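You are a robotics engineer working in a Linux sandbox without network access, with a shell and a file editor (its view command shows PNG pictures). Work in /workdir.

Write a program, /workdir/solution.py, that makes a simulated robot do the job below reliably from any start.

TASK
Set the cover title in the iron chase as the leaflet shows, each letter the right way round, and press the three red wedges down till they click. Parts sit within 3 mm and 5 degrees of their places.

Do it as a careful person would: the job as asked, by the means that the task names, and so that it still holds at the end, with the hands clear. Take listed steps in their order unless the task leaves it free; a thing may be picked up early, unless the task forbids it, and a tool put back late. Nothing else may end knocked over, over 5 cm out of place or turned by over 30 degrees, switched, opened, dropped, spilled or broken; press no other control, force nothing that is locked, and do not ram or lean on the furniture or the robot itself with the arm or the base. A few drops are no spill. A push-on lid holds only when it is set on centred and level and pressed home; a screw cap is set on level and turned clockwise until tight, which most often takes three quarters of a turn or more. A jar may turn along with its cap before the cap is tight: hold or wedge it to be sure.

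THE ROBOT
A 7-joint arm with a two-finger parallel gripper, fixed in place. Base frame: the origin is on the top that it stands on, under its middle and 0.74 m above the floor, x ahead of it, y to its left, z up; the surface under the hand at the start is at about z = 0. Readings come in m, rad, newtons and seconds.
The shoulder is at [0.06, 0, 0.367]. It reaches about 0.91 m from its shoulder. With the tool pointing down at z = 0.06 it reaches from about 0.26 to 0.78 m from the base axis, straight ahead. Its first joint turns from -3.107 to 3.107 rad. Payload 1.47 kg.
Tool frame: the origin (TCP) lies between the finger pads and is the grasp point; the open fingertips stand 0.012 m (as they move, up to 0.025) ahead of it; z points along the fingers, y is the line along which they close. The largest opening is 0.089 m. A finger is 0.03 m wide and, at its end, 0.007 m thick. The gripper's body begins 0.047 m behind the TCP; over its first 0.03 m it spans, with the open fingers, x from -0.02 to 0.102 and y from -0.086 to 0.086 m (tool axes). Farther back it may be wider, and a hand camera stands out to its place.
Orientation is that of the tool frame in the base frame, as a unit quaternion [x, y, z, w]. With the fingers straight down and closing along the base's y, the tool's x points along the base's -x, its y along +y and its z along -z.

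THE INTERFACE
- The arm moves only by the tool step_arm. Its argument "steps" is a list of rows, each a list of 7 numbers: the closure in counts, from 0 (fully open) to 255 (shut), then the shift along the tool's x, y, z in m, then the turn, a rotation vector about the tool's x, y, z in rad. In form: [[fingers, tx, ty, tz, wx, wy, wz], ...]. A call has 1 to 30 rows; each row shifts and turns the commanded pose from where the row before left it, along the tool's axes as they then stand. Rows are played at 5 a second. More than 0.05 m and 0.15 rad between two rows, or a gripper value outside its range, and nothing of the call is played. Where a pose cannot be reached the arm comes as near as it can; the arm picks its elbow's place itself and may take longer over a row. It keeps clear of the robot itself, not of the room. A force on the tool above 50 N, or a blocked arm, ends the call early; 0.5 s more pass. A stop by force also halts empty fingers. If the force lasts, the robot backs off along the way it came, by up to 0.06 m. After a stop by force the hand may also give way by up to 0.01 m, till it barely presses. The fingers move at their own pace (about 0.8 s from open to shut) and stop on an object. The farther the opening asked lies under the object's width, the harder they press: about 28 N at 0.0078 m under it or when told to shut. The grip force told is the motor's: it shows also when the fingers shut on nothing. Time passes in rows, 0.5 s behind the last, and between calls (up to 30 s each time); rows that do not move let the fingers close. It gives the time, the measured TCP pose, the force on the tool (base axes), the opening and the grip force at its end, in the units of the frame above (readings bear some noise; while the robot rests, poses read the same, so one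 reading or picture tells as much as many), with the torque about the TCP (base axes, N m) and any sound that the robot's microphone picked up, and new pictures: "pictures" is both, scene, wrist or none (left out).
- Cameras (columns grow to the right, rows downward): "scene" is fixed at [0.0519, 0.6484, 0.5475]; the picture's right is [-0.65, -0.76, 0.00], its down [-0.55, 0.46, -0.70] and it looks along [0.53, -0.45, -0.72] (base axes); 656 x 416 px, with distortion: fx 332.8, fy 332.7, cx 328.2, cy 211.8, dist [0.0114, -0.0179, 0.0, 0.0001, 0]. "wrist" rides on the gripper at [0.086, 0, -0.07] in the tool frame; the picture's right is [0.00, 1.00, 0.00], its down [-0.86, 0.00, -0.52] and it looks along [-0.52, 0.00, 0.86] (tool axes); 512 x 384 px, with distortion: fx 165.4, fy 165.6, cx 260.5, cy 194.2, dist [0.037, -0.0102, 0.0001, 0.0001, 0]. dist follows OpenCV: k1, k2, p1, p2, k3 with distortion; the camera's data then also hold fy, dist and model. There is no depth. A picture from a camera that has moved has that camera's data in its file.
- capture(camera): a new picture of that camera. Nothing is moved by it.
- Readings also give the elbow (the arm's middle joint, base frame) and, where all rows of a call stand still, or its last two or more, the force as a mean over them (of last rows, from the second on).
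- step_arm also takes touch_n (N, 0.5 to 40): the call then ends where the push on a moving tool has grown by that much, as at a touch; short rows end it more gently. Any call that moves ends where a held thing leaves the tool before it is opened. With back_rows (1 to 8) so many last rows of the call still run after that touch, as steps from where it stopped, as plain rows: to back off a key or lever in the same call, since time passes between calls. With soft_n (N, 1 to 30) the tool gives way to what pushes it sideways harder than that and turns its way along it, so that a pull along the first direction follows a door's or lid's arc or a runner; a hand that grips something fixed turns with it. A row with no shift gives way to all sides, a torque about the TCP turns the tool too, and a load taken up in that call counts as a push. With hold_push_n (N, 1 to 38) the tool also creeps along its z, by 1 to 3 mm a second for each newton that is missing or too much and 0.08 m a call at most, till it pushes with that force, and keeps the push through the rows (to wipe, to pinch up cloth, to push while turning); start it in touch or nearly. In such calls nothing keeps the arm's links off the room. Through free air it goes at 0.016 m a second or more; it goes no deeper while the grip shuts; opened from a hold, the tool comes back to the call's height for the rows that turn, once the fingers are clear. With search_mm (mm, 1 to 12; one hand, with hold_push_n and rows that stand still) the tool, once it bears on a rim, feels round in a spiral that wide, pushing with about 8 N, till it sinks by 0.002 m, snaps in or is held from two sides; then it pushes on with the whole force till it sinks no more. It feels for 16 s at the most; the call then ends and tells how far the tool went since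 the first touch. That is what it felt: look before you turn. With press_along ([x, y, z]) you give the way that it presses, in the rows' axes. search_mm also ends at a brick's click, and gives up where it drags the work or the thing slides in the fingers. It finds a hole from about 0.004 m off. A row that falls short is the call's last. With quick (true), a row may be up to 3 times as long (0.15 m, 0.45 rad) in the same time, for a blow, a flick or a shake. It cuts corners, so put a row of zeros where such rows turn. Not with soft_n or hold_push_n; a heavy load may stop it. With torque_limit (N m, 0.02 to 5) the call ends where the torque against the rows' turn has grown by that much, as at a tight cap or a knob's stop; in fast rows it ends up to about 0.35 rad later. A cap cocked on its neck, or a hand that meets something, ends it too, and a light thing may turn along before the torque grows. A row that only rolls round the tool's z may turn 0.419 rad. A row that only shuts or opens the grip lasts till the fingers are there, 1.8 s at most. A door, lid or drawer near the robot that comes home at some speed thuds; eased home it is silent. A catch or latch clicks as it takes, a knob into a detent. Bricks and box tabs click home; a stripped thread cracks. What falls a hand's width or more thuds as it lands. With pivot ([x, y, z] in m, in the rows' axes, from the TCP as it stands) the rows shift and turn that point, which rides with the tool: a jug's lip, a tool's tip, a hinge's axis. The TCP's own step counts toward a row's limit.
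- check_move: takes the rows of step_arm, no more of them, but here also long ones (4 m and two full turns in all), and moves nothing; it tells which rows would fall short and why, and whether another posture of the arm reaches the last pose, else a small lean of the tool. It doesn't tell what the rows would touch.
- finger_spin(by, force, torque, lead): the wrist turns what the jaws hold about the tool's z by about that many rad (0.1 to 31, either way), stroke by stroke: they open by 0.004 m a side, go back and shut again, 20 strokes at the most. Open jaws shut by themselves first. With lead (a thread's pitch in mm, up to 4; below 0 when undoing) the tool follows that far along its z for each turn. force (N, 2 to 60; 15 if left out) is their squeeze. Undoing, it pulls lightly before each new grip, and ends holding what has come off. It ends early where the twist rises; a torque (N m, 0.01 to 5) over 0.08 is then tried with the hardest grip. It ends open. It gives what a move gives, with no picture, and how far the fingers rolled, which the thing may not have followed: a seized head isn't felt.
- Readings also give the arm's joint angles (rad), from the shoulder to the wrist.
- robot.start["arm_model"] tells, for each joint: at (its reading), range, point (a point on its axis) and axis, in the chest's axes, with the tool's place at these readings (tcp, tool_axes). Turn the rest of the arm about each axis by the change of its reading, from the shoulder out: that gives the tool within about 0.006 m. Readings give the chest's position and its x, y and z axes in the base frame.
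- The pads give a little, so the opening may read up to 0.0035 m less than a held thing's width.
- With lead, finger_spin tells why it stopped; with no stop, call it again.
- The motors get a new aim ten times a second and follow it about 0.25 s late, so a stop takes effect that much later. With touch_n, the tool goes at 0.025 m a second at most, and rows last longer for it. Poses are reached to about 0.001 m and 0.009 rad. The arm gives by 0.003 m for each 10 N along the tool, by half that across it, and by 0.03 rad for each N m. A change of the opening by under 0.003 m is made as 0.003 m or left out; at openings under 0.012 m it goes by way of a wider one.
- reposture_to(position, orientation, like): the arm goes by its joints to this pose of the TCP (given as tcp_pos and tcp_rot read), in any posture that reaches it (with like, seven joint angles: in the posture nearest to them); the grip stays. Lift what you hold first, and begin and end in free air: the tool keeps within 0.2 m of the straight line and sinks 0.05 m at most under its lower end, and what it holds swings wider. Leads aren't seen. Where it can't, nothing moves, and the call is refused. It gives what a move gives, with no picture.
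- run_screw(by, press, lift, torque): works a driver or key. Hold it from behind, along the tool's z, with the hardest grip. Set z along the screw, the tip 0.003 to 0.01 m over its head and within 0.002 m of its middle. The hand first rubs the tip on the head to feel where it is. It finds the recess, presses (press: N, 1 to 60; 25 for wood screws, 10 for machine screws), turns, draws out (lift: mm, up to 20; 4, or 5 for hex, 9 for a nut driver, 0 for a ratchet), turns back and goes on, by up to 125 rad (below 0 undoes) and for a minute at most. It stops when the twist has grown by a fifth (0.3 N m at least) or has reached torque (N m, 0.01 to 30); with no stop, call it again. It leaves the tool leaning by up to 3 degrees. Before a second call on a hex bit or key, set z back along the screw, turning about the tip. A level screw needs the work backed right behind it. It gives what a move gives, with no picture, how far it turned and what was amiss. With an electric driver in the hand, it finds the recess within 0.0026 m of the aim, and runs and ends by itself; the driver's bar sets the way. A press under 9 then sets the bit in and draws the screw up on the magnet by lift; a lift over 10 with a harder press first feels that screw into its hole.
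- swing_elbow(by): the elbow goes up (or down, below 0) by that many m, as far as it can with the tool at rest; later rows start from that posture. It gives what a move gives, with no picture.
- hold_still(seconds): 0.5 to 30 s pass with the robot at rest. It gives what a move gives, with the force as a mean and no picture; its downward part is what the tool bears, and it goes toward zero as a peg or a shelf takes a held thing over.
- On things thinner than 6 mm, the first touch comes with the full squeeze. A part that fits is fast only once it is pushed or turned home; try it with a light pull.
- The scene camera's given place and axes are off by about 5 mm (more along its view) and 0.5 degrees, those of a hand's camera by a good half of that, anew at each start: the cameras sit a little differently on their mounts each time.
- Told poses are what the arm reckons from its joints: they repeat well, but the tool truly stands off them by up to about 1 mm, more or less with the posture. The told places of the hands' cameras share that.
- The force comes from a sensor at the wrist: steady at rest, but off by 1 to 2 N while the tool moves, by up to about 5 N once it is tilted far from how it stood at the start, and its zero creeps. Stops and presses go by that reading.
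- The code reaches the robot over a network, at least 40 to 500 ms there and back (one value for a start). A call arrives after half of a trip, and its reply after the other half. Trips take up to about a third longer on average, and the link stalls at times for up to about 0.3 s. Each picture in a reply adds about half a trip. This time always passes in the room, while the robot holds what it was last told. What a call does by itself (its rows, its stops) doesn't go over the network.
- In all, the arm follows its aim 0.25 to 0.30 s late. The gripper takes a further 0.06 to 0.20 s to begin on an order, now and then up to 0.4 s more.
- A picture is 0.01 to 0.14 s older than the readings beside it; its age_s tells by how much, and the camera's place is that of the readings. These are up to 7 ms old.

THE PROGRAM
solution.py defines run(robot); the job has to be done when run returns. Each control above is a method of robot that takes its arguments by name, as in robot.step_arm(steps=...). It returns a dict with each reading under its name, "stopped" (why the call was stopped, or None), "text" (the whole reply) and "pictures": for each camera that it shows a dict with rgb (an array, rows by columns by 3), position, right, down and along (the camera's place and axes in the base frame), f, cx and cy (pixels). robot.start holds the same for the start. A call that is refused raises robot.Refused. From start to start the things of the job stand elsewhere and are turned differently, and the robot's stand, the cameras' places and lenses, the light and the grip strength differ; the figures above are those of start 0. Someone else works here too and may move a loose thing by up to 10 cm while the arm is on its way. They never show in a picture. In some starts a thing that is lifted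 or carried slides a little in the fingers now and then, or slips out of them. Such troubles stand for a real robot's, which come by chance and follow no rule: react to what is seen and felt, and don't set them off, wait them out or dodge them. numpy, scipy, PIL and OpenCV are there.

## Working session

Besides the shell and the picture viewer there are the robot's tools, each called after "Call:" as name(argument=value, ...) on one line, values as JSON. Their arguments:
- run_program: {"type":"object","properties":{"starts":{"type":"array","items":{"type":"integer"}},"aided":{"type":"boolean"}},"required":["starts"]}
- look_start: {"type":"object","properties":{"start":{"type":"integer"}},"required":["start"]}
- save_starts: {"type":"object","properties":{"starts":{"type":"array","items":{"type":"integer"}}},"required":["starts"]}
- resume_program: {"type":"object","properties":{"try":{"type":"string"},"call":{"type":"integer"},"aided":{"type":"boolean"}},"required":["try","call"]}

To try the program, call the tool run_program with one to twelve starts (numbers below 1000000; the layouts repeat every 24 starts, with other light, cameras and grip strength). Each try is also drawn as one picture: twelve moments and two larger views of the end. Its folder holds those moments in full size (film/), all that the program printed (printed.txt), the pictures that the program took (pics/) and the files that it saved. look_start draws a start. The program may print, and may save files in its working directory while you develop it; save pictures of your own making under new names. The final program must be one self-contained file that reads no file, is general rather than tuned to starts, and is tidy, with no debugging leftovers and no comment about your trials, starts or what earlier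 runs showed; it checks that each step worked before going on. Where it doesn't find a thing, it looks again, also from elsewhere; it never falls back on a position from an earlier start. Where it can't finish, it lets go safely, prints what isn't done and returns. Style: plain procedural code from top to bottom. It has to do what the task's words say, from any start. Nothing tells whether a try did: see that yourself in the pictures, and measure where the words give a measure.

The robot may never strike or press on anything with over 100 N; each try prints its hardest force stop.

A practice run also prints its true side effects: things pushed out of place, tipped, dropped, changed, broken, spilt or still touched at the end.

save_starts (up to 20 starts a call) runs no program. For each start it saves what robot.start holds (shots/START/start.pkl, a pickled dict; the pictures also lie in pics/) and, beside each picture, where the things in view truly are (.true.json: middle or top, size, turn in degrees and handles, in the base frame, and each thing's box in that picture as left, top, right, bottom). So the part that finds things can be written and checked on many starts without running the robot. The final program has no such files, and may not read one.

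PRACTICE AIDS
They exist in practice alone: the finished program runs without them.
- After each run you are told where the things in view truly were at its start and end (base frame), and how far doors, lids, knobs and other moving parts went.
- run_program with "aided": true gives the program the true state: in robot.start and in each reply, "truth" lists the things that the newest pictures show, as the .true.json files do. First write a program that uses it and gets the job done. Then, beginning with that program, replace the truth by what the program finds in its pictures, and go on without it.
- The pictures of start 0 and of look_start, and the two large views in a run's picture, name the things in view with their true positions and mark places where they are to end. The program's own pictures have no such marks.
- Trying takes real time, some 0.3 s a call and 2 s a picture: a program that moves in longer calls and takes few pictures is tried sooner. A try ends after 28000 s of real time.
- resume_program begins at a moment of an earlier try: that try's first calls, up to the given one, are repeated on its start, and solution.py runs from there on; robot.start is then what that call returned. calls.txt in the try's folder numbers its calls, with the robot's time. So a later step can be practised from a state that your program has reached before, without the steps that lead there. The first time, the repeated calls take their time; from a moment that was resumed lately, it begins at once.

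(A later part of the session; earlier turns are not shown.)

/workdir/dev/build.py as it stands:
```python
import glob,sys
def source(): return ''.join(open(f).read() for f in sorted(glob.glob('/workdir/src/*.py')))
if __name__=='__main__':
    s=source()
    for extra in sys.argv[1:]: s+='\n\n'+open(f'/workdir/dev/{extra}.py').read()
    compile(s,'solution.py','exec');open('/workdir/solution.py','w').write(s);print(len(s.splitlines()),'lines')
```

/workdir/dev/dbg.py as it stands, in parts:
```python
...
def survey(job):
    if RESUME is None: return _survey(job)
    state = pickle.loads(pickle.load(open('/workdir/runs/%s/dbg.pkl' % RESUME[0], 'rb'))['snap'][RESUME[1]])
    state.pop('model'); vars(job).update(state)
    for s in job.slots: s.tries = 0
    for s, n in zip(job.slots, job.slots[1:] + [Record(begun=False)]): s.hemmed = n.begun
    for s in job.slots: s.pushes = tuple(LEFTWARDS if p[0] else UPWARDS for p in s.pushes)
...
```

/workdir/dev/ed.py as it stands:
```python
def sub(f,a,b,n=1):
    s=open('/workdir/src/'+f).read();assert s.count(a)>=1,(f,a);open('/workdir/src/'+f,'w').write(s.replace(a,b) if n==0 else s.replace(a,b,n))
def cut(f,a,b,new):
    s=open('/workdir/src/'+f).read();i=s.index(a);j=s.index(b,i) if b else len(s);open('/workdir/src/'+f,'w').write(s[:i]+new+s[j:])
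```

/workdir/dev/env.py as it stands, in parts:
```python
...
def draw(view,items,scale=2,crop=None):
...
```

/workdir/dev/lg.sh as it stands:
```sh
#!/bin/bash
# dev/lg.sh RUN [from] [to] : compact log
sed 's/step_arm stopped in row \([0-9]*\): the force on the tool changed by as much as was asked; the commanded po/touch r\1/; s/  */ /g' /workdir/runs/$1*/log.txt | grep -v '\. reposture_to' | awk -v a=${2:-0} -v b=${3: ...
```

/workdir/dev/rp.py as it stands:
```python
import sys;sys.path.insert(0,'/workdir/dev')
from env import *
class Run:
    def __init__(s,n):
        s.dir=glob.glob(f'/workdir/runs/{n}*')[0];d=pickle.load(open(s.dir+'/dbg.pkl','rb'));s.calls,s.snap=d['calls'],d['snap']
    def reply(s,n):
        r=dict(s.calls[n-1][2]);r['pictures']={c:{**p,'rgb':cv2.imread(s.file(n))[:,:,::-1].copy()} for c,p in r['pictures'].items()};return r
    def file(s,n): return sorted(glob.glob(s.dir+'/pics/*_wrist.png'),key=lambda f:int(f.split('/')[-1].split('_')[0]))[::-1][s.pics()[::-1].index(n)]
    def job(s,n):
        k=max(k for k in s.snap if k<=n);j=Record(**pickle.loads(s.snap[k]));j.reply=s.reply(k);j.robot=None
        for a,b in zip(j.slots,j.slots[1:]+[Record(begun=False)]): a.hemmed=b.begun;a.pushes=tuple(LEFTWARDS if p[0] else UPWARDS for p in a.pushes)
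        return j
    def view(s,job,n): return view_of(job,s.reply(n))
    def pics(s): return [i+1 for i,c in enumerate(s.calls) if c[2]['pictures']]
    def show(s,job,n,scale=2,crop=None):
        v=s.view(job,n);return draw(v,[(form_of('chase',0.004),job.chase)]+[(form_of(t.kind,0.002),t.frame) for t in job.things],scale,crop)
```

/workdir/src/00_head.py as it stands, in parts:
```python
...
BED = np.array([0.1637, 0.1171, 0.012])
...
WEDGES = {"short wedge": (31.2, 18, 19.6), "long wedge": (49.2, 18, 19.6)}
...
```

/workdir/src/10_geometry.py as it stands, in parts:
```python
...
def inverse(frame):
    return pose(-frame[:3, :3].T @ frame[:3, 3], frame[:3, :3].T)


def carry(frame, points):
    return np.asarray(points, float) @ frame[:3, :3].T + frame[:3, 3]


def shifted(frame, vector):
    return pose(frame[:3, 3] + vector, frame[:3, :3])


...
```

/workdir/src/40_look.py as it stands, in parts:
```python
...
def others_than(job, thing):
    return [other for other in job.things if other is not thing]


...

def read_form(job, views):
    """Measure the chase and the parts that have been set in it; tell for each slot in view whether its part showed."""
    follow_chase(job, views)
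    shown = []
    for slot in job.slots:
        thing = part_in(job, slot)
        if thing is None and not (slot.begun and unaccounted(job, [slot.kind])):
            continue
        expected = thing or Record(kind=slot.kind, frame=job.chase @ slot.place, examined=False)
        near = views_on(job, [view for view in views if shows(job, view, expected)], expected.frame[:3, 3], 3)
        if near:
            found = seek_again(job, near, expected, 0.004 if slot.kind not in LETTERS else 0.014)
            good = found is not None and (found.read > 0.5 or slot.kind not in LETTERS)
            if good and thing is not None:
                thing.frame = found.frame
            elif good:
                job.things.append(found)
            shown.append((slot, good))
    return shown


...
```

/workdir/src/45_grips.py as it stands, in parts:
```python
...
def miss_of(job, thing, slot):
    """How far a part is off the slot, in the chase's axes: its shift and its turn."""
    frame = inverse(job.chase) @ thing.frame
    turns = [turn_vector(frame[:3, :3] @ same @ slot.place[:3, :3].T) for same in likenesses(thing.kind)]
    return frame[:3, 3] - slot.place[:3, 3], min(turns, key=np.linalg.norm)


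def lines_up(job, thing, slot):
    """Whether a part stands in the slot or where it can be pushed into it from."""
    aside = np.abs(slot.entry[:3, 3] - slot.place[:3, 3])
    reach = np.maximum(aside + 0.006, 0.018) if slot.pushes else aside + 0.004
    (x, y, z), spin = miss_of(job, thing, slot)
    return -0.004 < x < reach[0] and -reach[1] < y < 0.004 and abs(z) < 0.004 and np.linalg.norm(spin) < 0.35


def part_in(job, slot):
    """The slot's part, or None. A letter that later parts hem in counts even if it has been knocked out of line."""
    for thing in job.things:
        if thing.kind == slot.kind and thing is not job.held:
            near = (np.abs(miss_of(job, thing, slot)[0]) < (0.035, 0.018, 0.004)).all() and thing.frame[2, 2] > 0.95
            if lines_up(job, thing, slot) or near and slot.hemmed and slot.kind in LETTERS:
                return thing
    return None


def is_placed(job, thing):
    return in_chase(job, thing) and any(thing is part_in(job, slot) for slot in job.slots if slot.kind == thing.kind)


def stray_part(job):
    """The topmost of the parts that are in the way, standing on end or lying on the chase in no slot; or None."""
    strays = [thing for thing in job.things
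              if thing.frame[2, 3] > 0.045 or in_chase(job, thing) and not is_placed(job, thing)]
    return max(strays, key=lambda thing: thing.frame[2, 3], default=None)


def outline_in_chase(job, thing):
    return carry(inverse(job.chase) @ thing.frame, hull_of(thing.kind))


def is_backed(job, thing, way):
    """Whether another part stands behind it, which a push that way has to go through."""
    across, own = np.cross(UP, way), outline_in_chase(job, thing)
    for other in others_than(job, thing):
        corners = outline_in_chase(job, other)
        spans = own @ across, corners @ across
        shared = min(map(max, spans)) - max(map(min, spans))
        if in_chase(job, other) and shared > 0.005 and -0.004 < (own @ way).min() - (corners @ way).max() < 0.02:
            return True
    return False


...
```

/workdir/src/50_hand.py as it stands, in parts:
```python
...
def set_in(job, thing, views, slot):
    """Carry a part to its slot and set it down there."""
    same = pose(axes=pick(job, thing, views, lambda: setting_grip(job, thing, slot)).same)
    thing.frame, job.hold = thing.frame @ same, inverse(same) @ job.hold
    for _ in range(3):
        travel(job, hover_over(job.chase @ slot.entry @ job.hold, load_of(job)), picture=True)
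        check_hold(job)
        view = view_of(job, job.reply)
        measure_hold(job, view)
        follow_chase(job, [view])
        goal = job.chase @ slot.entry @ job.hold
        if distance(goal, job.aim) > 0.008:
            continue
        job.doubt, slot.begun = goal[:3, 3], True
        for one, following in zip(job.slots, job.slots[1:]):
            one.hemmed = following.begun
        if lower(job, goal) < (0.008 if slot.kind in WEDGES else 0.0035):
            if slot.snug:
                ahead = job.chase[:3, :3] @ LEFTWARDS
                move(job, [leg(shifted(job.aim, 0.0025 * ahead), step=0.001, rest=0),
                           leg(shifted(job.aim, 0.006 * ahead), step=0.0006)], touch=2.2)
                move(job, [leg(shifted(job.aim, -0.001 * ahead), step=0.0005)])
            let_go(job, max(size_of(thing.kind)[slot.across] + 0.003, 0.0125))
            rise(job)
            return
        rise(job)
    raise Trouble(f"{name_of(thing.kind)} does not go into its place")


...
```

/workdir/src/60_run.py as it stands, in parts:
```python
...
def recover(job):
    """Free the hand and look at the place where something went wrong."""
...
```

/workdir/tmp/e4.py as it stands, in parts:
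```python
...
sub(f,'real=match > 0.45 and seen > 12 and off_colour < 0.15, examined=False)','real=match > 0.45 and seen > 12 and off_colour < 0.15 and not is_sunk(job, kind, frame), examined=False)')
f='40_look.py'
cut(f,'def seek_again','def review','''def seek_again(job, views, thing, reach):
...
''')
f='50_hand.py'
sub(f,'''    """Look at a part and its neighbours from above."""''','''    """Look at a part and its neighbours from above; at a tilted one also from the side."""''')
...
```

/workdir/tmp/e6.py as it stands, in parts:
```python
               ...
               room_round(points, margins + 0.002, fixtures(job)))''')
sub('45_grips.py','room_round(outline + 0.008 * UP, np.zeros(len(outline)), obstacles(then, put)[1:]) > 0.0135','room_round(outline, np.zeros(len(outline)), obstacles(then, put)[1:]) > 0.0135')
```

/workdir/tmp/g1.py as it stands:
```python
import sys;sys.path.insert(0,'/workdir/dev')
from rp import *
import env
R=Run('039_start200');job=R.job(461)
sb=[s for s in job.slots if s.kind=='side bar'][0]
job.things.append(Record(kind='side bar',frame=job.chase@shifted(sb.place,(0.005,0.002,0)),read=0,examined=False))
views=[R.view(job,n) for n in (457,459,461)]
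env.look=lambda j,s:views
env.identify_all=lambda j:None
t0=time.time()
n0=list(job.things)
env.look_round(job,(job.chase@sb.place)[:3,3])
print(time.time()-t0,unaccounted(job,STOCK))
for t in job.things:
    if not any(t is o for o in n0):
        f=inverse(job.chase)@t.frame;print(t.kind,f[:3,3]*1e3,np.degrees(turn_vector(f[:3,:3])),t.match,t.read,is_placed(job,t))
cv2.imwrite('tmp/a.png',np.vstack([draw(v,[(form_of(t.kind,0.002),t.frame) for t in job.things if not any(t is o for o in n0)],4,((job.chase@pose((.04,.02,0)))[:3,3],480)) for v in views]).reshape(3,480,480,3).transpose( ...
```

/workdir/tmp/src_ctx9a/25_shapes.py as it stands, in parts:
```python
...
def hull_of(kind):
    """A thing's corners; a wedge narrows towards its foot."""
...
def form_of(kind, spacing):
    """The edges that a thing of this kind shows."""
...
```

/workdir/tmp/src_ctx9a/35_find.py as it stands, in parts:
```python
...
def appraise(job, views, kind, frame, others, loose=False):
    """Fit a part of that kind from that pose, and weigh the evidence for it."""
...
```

```bash
cd /workdir && export OMP_NUM_THREADS=1 OPENBLAS_NUM_THREADS=1; cat >> tmp/g1.py <<'E'
print('stray',stray_part(job))
for s,g in read_form(job,views):
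    t=part_in(job,s);print(s.kind,g,t and np.round(np.r_[miss_of(job,t,s)[0]*1e3,np.degrees(miss_of(job,t,s)[1])],1),t and round(getattr(t,'match',0),2))
E
python tmp/g1.py
```

```text
3.401127815246582 []
stray namespace(kind='thin strip', frame=array([[-0.07,  1.  ,  0.  ,  0.31],
       [-1.  , -0.07,  0.  ,  0.32],
       [ 0.  , -0.  ,  1.  ,  0.02],
       [ 0.  ,  0.  ,  0.  ,  1.  ]]), match=np.float32(0.8219819), read=0.0, odds=1.0, off_colour=np.float64(0.0), merit=np.float32(193.79636), real=True, examined=False)
long bar True [1.1 0.5 0.1 0.  0.  0.4] 0.73
N True [-1.7  0.3  0.   0.   0.  -0.6] 0.63
E True [-1.7  0.5  0.1 -0.   0.  -1. ] 0.68
D True [-0.7  0.3 -0.   0.   0.   2.1] 0.72
R False [-0.1  0.3  0.   0.   0.   0.1] 0.73
A False [ 0.   0.5  0.1  0.  -0.   0.8] 0.7
G False [ 1.1  0.4  0.   0.  -0.   0.4] 0.69
* True [-1.4 -2.7  0.  -0.   0.  -1.3] 0.6
Y True [ 1.3 -3.9  0.  -0.  -0.  -0.9] 0.7
R True [ 0.9 -5.2  0.  -0.   0.  -3. ] 0.68
A True [ 0.9 -6.4  0.  -0.   0.  -1.7] 0.61
I True [ 1.6 -7.9  0.  -0.  -0.  -3.2] 0.69
D True [ 1.3 -8.8  0.2  0.   0.  -4. ] 0.71
* True [  2.4 -10.    0.1   0.    0.   -3. ] 0.57
long bar True [-0.4 -5.3 -0.  -0.  -0.  -3.7] 0.74
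side bar False [ 5.  2. -0.  0.  0.  0.] 0
```

```bash
cd /workdir && export OMP_NUM_THREADS=1 OPENBLAS_NUM_THREADS=1; cat > tmp/g2.py <<'E'
import sys;sys.path.insert(0,'/workdir/dev')
from rp import *
R=Run('039_start200');job=R.job(461)
views=[R.view(job,n) for n in (457,459,461)]
s=job.slots[7];t=part_in(job,s)
print(miss_of(job,t,s)[0]*1e3,np.degrees(miss_of(job,t,s)[1]),t.match)
f0=t.frame
read_form(job,views)
print(miss_of(job,t,s)[0]*1e3,np.degrees(miss_of(job,t,s)[1]),t.match)
for f in (f0,t.frame):
    a=appraise(job,views,t.kind,f,others_than(job,t));print(a.match,a.merit,a.real,miss_of(job,a,s)[0]*1e3)
cv2.imwrite('tmp/a.png',np.vstack([draw(v,[(form_of(t.kind,0.002),t.frame)],4,(t.frame[:3,3],600)) for v in views]).reshape(3,600,600,3).transpose(1,0,2,3).reshape(600,-1,3))
E
python tmp/g2.py
```

```text
[ 0.64 -6.98  0.01] [-0.    0.   -5.88] 0.8219819
[-4.48 -5.98  0.04] [-0.   0.  -4.5] 0.8219819
0.7014727 86.30924 True [ 1.36 -6.33  0.14]
0.6973363 79.19584 True [-7.93 -5.63  0.06]
```

View /workdir/tmp/a.png

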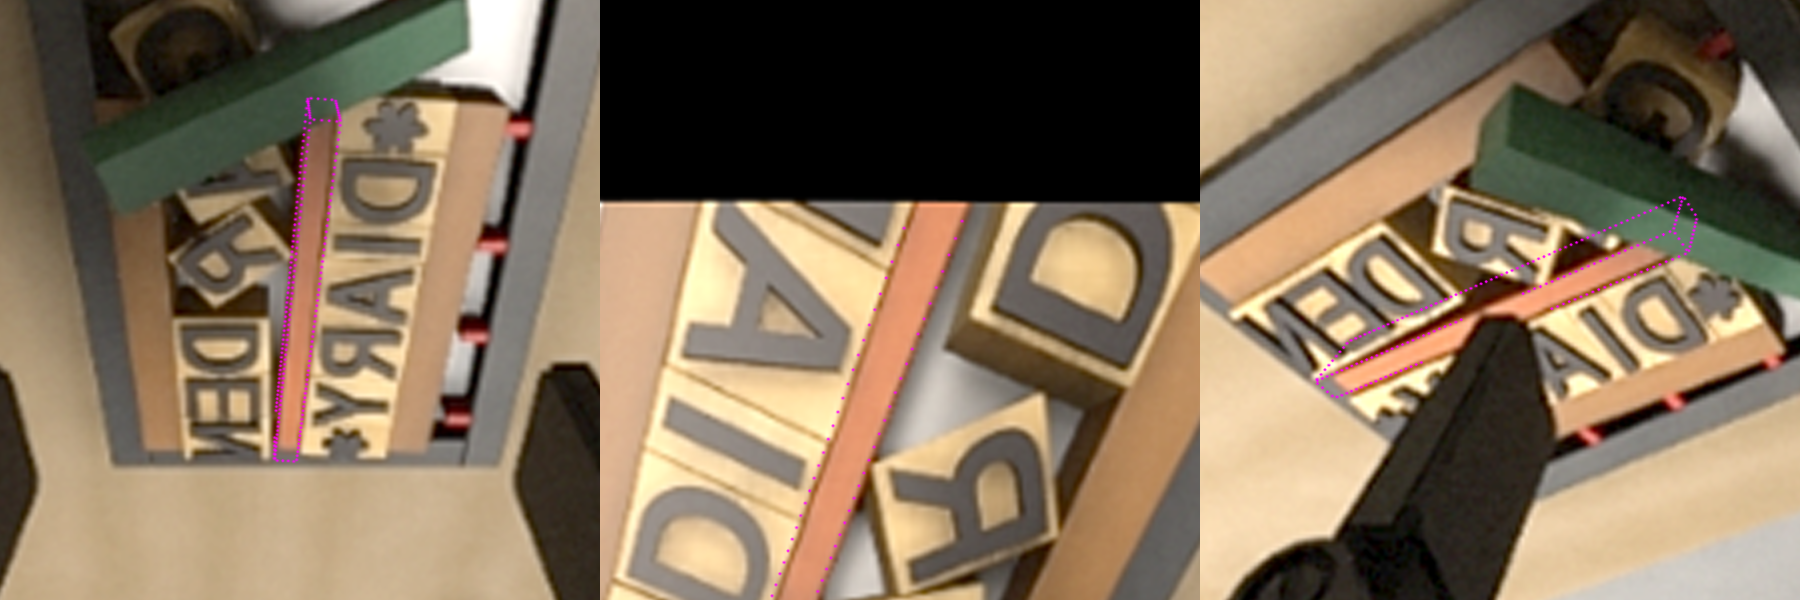

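```bash
cd /workdir && export OMP_NUM_THREADS=1 OPENBLAS_NUM_THREADS=1; PYTHONPATH=dev python - <<'E'
from ed import *
sub('40_look.py','def read_form(job, views):','''def outline_in_chase(job, thing):
    return carry(inverse(job.chase) @ thing.frame, hull_of(thing.kind))


def kept_inside(job, thing):
    """The pose of a part that stands in the chase, moved out of any wall that its measured pose reaches into."""
    corners = outline_in_chase(job, thing)
    excess = np.maximum(corners.max(0) - BED / 2, 0) + np.minimum(corners.min(0) + BED / 2, 0)
    return shifted(thing.frame, -job.chase[:3, :2] @ excess[:2])


def read_form(job, views):''')
sub('45_grips.py','''def outline_in_chase(job, thing):
    return carry(inverse(job.chase) @ thing.frame, hull_of(thing.kind))


''','')
sub('40_look.py','''            if good and thing is not None:
                thing.frame = found.frame
            elif good:
                job.things.append(found)
''','''            if good and thing is None:
                job.things.append(found)
            if good:
                (thing or found).frame = kept_inside(job, found)
''')
cut('45_grips.py','def part_in(','def is_placed(','''def part_in(job, slot):
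    """The slot's part, or None. Once later parts hem it in, it counts even if it has been knocked out of line."""
    for thing in job.things:
        if thing.kind == slot.kind and thing is not job.held:
            shift, spin = miss_of(job, thing, slot)
            near = (np.abs(shift) < (0.035, 0.018, 0.004)).all() and np.linalg.norm(spin[:2]) < 0.3
            if lines_up(job, thing, slot) or near and slot.hemmed:
                return thing
    return None


''')
sub('50_hand.py','one.hemmed = following.begun','one.hemmed = following.begun and one.kind not in WEDGES')
E
sed -i 's/s.hemmed = n.begun/s.hemmed = n.begun and s.kind not in WEDGES/' dev/dbg.py; sed -i 's/a.hemmed=b.begun/a.hemmed=b.begun and a.kind not in WEDGES/' dev/rp.py; python tmp/g1.py
```

```text
102.17263770103455 []
R [ 1.83 24.97  7.01] [ 0.01 -0.   36.79] 0.64270216 0.8513961088686062 True
side bar [52.62  9.33 22.24] [ 16.46 -23.61 104.84] 0.65280783 0.0 False
A [29.6  25.39  7.1 ] [ 0.01 -0.   25.47] 0.7181373 0.574301972680701 True
G [60.75 33.54  7.1 ] [ 0.01  0.   25.49] 0.56251603 0.5411083146280775 True
stray namespace(kind='side bar', frame=array([[ 0.87, -0.26, -0.42,  0.31],
       [ 0.29,  0.96,  0.01,  0.24],
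       [ 0.4 , -0.13,  0.91,  0.04],
       [ 0.  ,  0.  ,  0.  ,  1.  ]]), match=np.float32(0.65280783), read=0.0, odds=1.0, off_colour=np.float64(0.0), merit=np.float32(112.963425), real=True, examined=False)
long bar True [ 1.1 -0.3  0.1  0.   0.   0.3] 0.73
N True [ 0.1  0.4  0.   0.   0.  -0.3] 0.63
E True [-1.   0.5  0.  -0.   0.  -1.6] 0.68
D True [-0.5  0.3  0.   0.   0.   1.5] 0.72
R True [11.7 -3.7  0.1  0.   0.  36.5] 0.64
A True [17.  -3.1 -0.   0.  -0.  25.4] 0.72
G True [25.6  4.9  0.1  0.   0.  25.4] 0.56
thin strip True [ 0.4 -6.3  0.  -0.  -0.  -4.4] 0.82
* True [ 0.9 -2.8  0.  -0.   0.  -3.5] 0.6
Y True [ 1.3 -3.9  0.   0.  -0.  -1.1] 0.7
R True [ 0.9 -5.2  0.  -0.   0.  -3.1] 0.68
A True [ 0.9 -6.4  0.  -0.   0.  -1.8] 0.61
I True [ 1.6 -7.9  0.  -0.  -0.  -3.2] 0.69
D True [ 1.3 -8.8  0.2  0.   0.  -4.1] 0.71
* True [  2.4 -10.1   0.1   0.    0.   -3.7] 0.57
long bar True [ 0.4 -5.3 -0.  -0.  -0.  -3.8] 0.74
```

View /workdir/tmp/a.png

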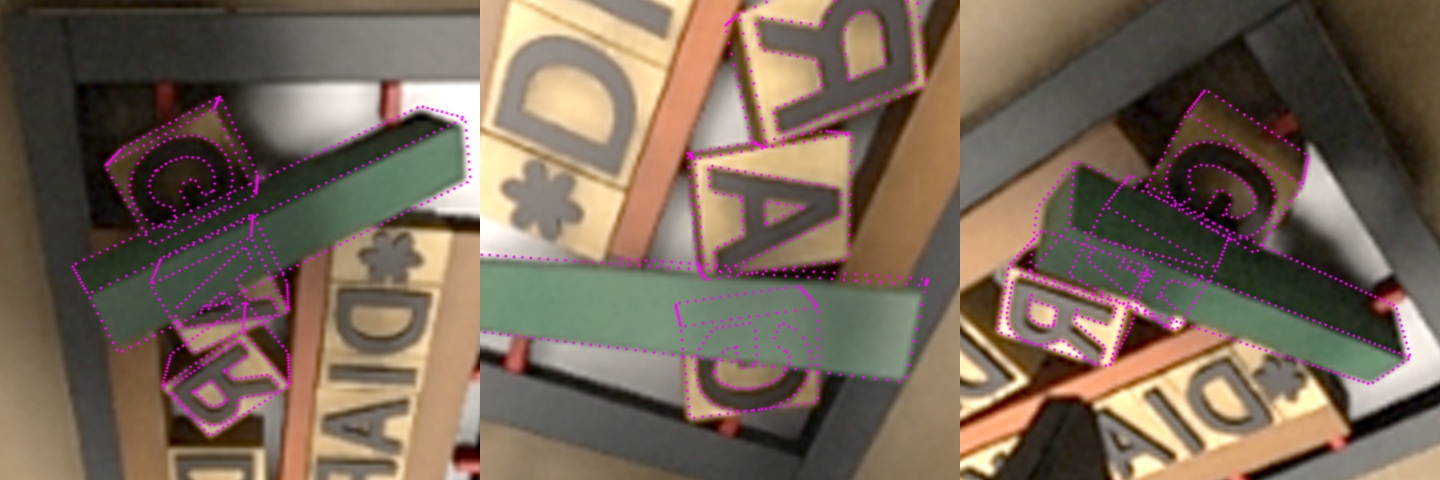

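```bash
cd /workdir && cat > dev/exp7.py <<'E'
RESUME=('039_start200', 461)
_survey7 = survey
def survey(job):
    _survey7(job)
    sb = [s for s in job.slots if s.kind == 'side bar'][0]
    job.things.append(Record(kind='side bar', frame=job.chase @ shifted(sb.place, (0.005, 0.002, 0)), read=0, examined=False))
    job.doubt = (job.chase @ sb.place)[:3, 3]
    recover(job)
E
python dev/build.py dbg exp7; sed -n 459,463p runs/039_start200/calls.txt | cut -c1-100
```

```text
2243 lines
459 1019.5 s step_arm
460 1023.2 s reposture_to
461 1024.0 s step_arm
462 1029.7 s hold_still
463 1030.9 s hold_still
```

Call:
resume_program(try="039_start200", call=461)

```text
start 200: the program ran to its end; ended at 1524 s after 217 calls; force stops 0; side effects: none; picture: runs/040_start200/film.png
truly, at the start (base frame, m): iron chase middle [0.3, 0.29, 0.014], turned -90.0 degrees; letter n block middle [0.176, 0.407, 0.018], turned -150.0 degrees; letter e block middle [0.293, 0.526, 0.018], turned 157.0 degrees; letter d block middle [0.409, 0.386, 0.018], turned -102.0 degrees; letter r block middle [0.352, 0.636, 0.018], turned -82.0 degrees; letter a block middle [0.467, 0.598, 0.018], turned 120.0 degrees; letter g block middle [0.158, 0.591, 0.018], turned 173.0 degrees; flower block middle [0.398, 0.221, 0.018], turned -176.0 degrees; letter y block middle [0.339, 0.457, 0.018], turned -121.0 degrees; letter r block middle [0.261, 0.419, 0.018], turned 177.0 degrees; letter a block middle [0.161, 0.485, 0.018], turned 144.0 degrees; letter i block middle [0.388, 0.483, 0.018], turned 14.0 degrees; letter d block middle [0.239, 0.603, 0.018], turned -28.0 degrees; flower block middle [0.358, 0.148, 0.018], turned 108.0 degrees; long bar middle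 [0.452, 0.097, 0.015], turned 73.0 degrees; long bar middle [0.3, 0.061, 0.015], turned 101.0 degrees
truly, at the end (base frame, m): iron chase middle [0.302, 0.291, 0.014], turned -90.0 degrees; letter n block middle [0.331, 0.363, 0.021], turned -90.0 degrees; letter e block middle [0.331, 0.343, 0.021], turned -90.0 degrees; letter d block middle [0.331, 0.322, 0.021], turned -90.0 degrees; letter r block middle [0.293, 0.326, 0.021], turned -90.0 degrees; letter a block middle [0.293, 0.303, 0.021], turned -90.0 degrees; letter g block middle [0.331, 0.255, 0.021], turned -90.0 degrees; flower block middle [0.293, 0.366, 0.021], turned 90.0 degrees; letter y block middle [0.293, 0.348, 0.021], turned -90.0 degrees; letter r block middle [0.331, 0.301, 0.021], turned -90.0 degrees; letter a block middle [0.331, 0.278, 0.021], turned -90.0 degrees; letter i block middle [0.293, 0.286, 0.021], turned 90.0 degrees; letter d block middle [0.293, 0.269, 0.021], turned -90.0 degrees; flower block middle [0.293, 0.251, 0.021], turned 90.0 degrees; long bar middle [0.27, 0.309, 0.018], turned 90.0 degrees; long bar middle [0.353, 0.309, 0.018], turned 90.0 degrees
The title is set and the wedges have clicked.
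cpu 161 mem 160 real 2156 s, sim 1524 s, troubles 0
```

```bash
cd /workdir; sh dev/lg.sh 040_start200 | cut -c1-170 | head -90
```

```text
 0 1024.0 recover
 0 1024.0 free_hand
 1 1024.0 . hold_still [0.84, 0.08, -0.09, 2.79, 0.03, 0.28, 1.24]
 1 1025.2 look_round
 7 1036.4 chase [-0.0 0.0 -0.0] [-0.0 0.0 0.0] match 0.73
 7 1036.4 form lo[ 0.7 -0.1 0.1] N[0.1 0.0 0.5] E[-0.2 0.4 0.1] D[-0.1 0.3 1.8] RUNSEEN AUNSEEN GUNSEEN th[ 0.2 -6.4 4.2] *[ 0.5 -3.2 1.9] Y[ 1.5 -4.4 1.6] R[ 1.4 -5.2 3.
 7 1036.4 forget [R [330.4 300.7 20.5] m0.73 r0.80]
 7 1036.4 forget [A [330.7 278.1 20.6] m0.70 r0.89]
 7 1036.4 forget [G [330.7 254.5 20.5] m0.69 r0.85]
 7 1036.4 forget [side bar [313.3 230.9 18.0] m0.00 r0.00]
 7 1036.4 scan_chase for ['R', 'A', 'G', 'R', 'A', 'side bar'] 65s found [R [326.5 288.8 20.4] m0.64 r0.85]
 7 1036.4 scan_chase for ['A', 'G', 'A', 'side bar'] 44s found [A [327.2 259.5 23.0] up[ 0.9 -0.0 -0.4] m0.52 r0.00] [side bar [311.0 237.7 35.7] up[ 0.4 -0.1 0.9] m0.64 
 7 1036.4 scan_chase for ['G'] 20s found [G [335.1 229.9 20.5] m0.57 r0.51]
 7 1036.4 advance <R>
 7 1036.4 identify [A [327.2 259.5 23.0] up[ 0.9 -0.0 -0.4] m0.52 r0.00]
 15 1079.4 forget [A [327.2 259.5 23.0] up[ 0.9 -0.0 -0.4] m0.52 r0.00]
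 15 1079.4 inspect [side bar [311.0 237.7 35.7] up[ 0.4 -0.1 0.9] m0.64 r0.00]
 19 1087.9 chase [0.3 0.1 0.0] [ 0.0 -0.0 -0.0] match 0.77
 19 1087.9 refresh [ 0.1 -0.6 -1.9] [-2.2 0.5 0.2]
 19 1087.9 scan for ['A', 'A'] found
 19 1087.9 stage [side bar [312.1 236.9 34.0] up[ 0.4 -0.1 0.9] m0.64 r0.00]
 22 1093.3 refresh [ 0.2 1.1 -0.4] [ 4.4 -0.0 0.1]
 25 1101.2 took: opening 15.2 width 16.0 q [ 0.7 0.1 -0.0 2.7 -1.0 0.2 -1.8]
 25 1101.2 put_down
 27 1104.2 in hand [-0.1 0.4 0.2] [ 0.5 -1.6 0.4]
 28 1110.1 lowered: off [-0.2 -0.2 -2.0] [ 0.0 0.1 -0.3] q [ 0.9 0.8 0.1 1.8 0.2 0.5 -1.9]
 31 1115.8 advance <R>
 31 1115.8 slide [R [326.6 288.6 20.4] m0.64 r0.85]
 31 1115.8 by [-11.7 3.6 0.0] -37 deg
 34 1120.4 ! touch r20 [-0.2 0.6 0.6]
 36 1132.1 pushed to [ 0.1 -0.9 0.0] force [-0.6 -0.5 1.1]
 38 1135.0 chase [-0.6 0.3 0.0] [-0.0 0.0 -0.1] match 0.73
 38 1135.0 form A[14.2 -4.1 18.4] G[25.9 4.7 25.3] th[ 0.1 -6.4 3.6] *[ 0.9 -3.7 3.6] Y[ 1.6 -4.8 3.0] R[ 1.2 -6.0 3.4] A[ 1.0 -7.1 4.8] I[ 1.3 -8.5 7.1] D[ 1.0 -9.2 4.7]
 38 1135.0 -> miss [ 0.6 -0.5 -0.0] 1.9 deg things 23
 38 1135.0 advance <G>
 38 1135.0 slide [G [335.3 230.0 20.6] m0.57 r0.51]
 38 1135.0 by [-25.9 -4.7 -0.0] -25 deg
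 41 1139.5 ! touch r20 [-0.1 0.8 0.4]
 43 1151.8 pushed to [ 0.7 -0.3 0.0] force [ 0.3 -0.6 4.5]
 45 1154.7 chase [ 0.3 -0.4 -0.0] [ 0.0 -0.0 0.0] match 0.76
 45 1154.7 form A[ 8.9 -4.9 13.7] G[11.9 -0.4 14.0] th[ 0.1 -6.3 3.9] *[ 0.9 -3.4 3.4] Y[ 1.2 -4.6 2.8] R[ 1.1 -5.8 3.7] A[ 1.1 -6.9 3.8] I[ 1.2 -8.4 4.3] D[ 1.0 -9.2 3.5
 45 1154.7 -> miss [11.9 -0.4 0.1] 14.0 deg things 23
 45 1154.7 advance <G>
 45 1154.7 push [G [329.9 243.7 20.6] m0.57 r0.51]
 49 1163.5 ! touch r15 [-0.1 -0.9 -0.1]
 50 1170.3 pushed to [-2.7 -0.4 0.1] force [ 0.9 -0.1 -0.1]
 52 1174.9 chase [-0.2 0.2 0.0] [-0.0 0.0 0.0] match 0.74
 52 1174.9 form A[-0.7 -3.9 0.8] th[ 0.1 -6.7 3.7] *[ 0.8 -3.5 2.9] Y[ 0.9 -4.6 1.9] R[ 0.6 -5.7 4.4] A[ 0.7 -7.1 3.8] I[ 0.9 -8.3 2.5] D[ 0.3 -9.1 4.4] *[ 1.3 -10.4 4.0]
 52 1174.9 -> miss [-0.2 -1.2 0.1] 0.2 deg things 23
 52 1174.9 advance <R>
 52 1174.9 slide [R [286.7 325.1 20.5] m0.68 r0.91]
 52 1174.9 by [-0.6 5.7 -0.0] 4 deg
 55 1180.7 ! touch r19 [0.0 0.7 0.0]
 57 1190.5 pushed to [ 0.3 -0.3 0.0] force [-0.4 -1.3 3.6]
 59 1193.4 chase [ 0.0 -0.1 -0.0] [ 0.0 0.0 -0.0] match 0.63
 59 1193.4 form th[ 0.3 -2.2 2.1] *[ 0.6 -3.2 1.4] Y[ 0.7 -3.9 2.2] R[ 1.1 -1.6 2.5] A[ 1.5 -7.0 3.4] I[ 1.5 -8.1 3.4] D[ 1.5 -9.1 3.9] *[ 2.3 -10.3 4.0] lo[ 0.3 -6.6 3.3
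 59 1193.4 -> miss [ 1.1 -1.6 0.0] 2.5 deg things 23
 59 1193.4 advance <A>
 59 1193.4 slide [A [285.3 301.7 20.5] m0.61 r0.91]
 59 1193.4 by [-1.5 7.0 -0.0] 3 deg
 62 1197.2 ! touch r20 [0.1 0.5 0.5]
 64 1207.4 pushed to [ 0.3 -0.9 -0.0] force [ 0.2 -1.3 3.9]
 66 1210.3 chase [-0.0 0.2 -0.0] [ 0.0 -0.0 0.1] match 0.65
 66 1210.3 form *[ 0.4 -3.1 1.7] Y[ 0.6 -3.8 2.1] R[ 0.6 -1.4 2.4] A[ 0.8 -1.5 1.1] I[ 1.7 -8.2 3.6] D[ 1.3 -9.2 4.0] *[ 1.8 -10.3 3.7] lo[ 0.3 -6.7 3.2] (9)
 66 1210.3 -> miss [ 0.8 -1.5 0.0] 1.1 deg things 23
 66 1210.3 advance <I>
 66 1210.3 slide [I [284.3 284.1 20.5] m0.69 r0.84]
 66 1210.3 by [-1.7 8.2 -0.0] 4 deg
 69 1213.8 ! touch r20 [0.1 0.6 0.6]
 71 1224.1 pushed to [ 0.1 -1.6 0.0] force [-0.3 -1.2 3.7]
 73 1227.2 chase [-0.1 -0.3 -0.0] [-0.0 -0.0 0.0] match 0.66
 73 1227.2 form *[ 0.3 -3.3 1.0] Y[ 0.4 -3.6 0.1] D[ 1.7 -8.9 2.4] *[ 2.4 -10.1 2.6] lo[ 0.4 -6.4 3.2] (9)
 73 1227.2 -> miss [ 0.5 -1.0 0.0] 0.7 deg things 23
 73 1227.2 advance <D>
 73 1227.2 slide [D [283.3 267.6 20.5] m0.71 r0.90]
 73 1227.2 by [-1.7 8.9 -0.0] 2 deg
 76 1230.8 ! touch r20 [0.3 0.7 0.7]
 78 1241.2 pushed to [-0.3 -0.5 0.0] force [-0.8 -1.5 5.0]
 80 1244.1 chase [0.3 0.1 0.0] [-0.0 -0.0 -0.0] match 0.66
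 80 1244.1 form *[ 0.2 -3.3 0.7] Y[ 0.1 -3.7 0.4] *[ 2.3 -10.2 1.6] lo[ 0.3 -6.3 3.0] (9)
 80 1244.1 -> miss [ 0.3 -1.2 -0.0] 2.3 deg things 23
 80 1244.1 advance <*>
 80 1244.1 push [* [282.2 249.3 20.5] m0.57 r0.94]
 84 1252.3 ! touch r10 [ 0.0 -1.0 0.4]
 85 1257.9 pushed to [ -0.3 -10.2 0.0] force [ 1.0 -0.0 0.4]
 87 1261.2 chase [-0.1 -0.2 0.0] [-0.0 0.0 0.0] match 0.68
 87 1261.2 form *[ 0.2 -2.2 0.9] Y[-0.2 -2.9 1.1] *[-0.1 -8.8 1.5] lo[ 0.3 -6.1 3.7] (16)
 87 1261.2 -> miss [-0.1 -8.8 0.1] 1.5 deg things 23
 87 1261.2 advance <*>
 87 1261.2 slide [* [283.5 251.8 20.6] m0.57 r0.94]
```

View /workdir/runs/040_start200/film.png

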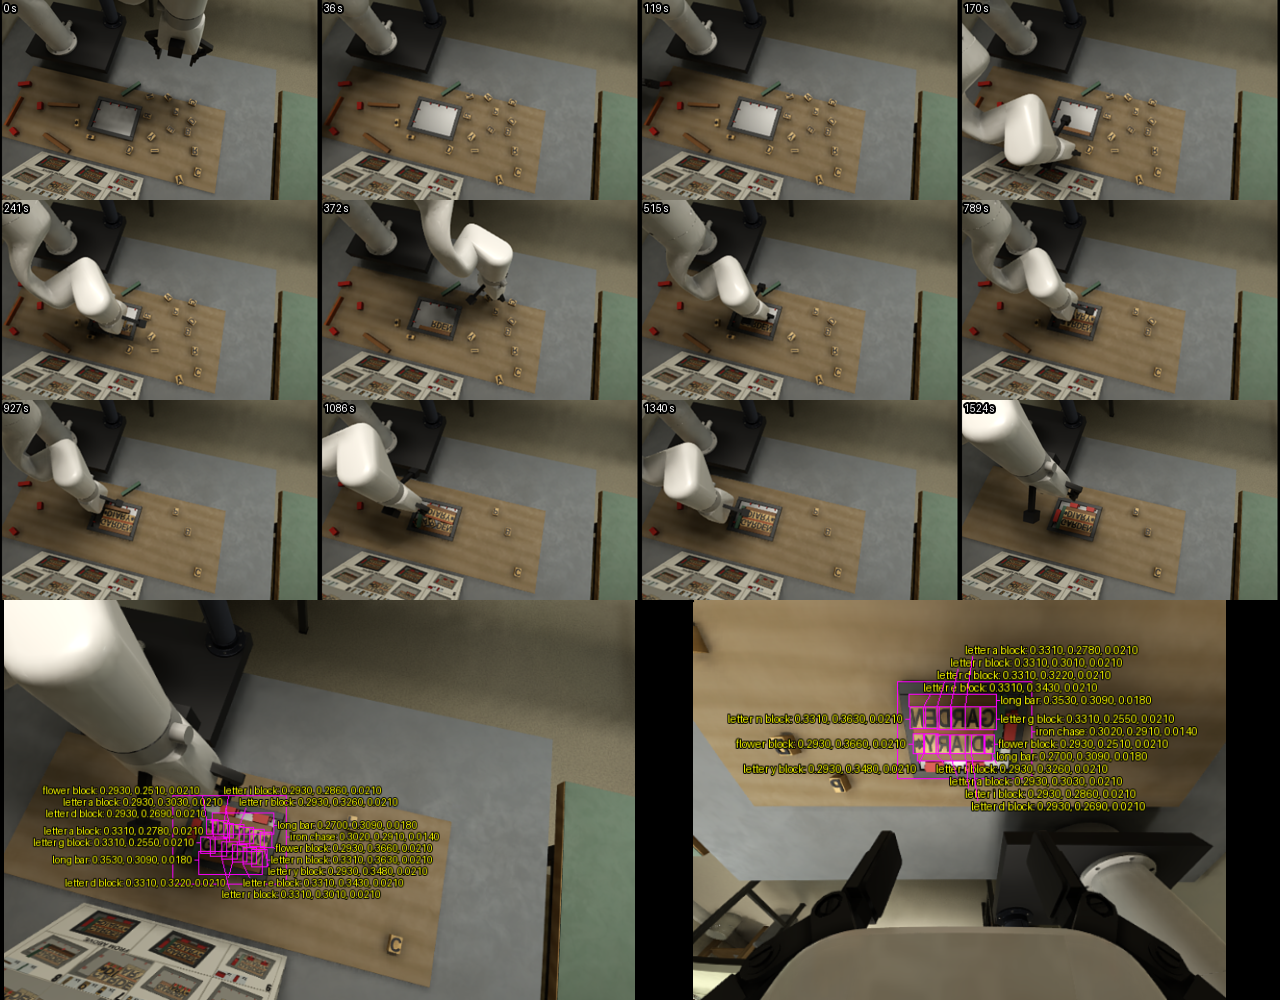

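```bash
cd /workdir && export OMP_NUM_THREADS=1 OPENBLAS_NUM_THREADS=1; PYTHONPATH=dev python - <<'E'
from ed import *
sub('45_grips.py','shared > 0.005 and -0.004 <','shared > 0.005 and -0.012 <')
E
time timeout 560 python tmp/p4.py real 2>&1 | cut -c1-140
```

```text
layout 0 n 0 2s 
layout 1 n 0 5s 
layout 2 n 0 1s 
layout 3 n 0 6s 
layout 4 n 0 5s 
layout 5 n 0 7s 
layout 6 n 0 2s 
layout 7 n 0 2s 
layout 8 n 0 1s 
layout 9 n 0 6s 
layout 10 n 0 3s 
layout 11 n 0 1s 
layout 12 n 0 3s 
layout 13 n 0 5s 
layout 14 n 0 4s 
layout 15 n 0 3s 
layout 16 n 0 5s 
layout 17 n 0 8s 
layout 18 n 0 3s 
layout 19 n 0 4s 
layout 20 n 0 2s 
layout 21 n 0 1s 
layout 22 n 0 5s 
layout 23 n 0 11s 
real	0m50.945s
user	1m34.529s
sys	0m0.224s
```

```bash
cd /workdir && python dev/build.py dbg
```

```text
2233 lines
```

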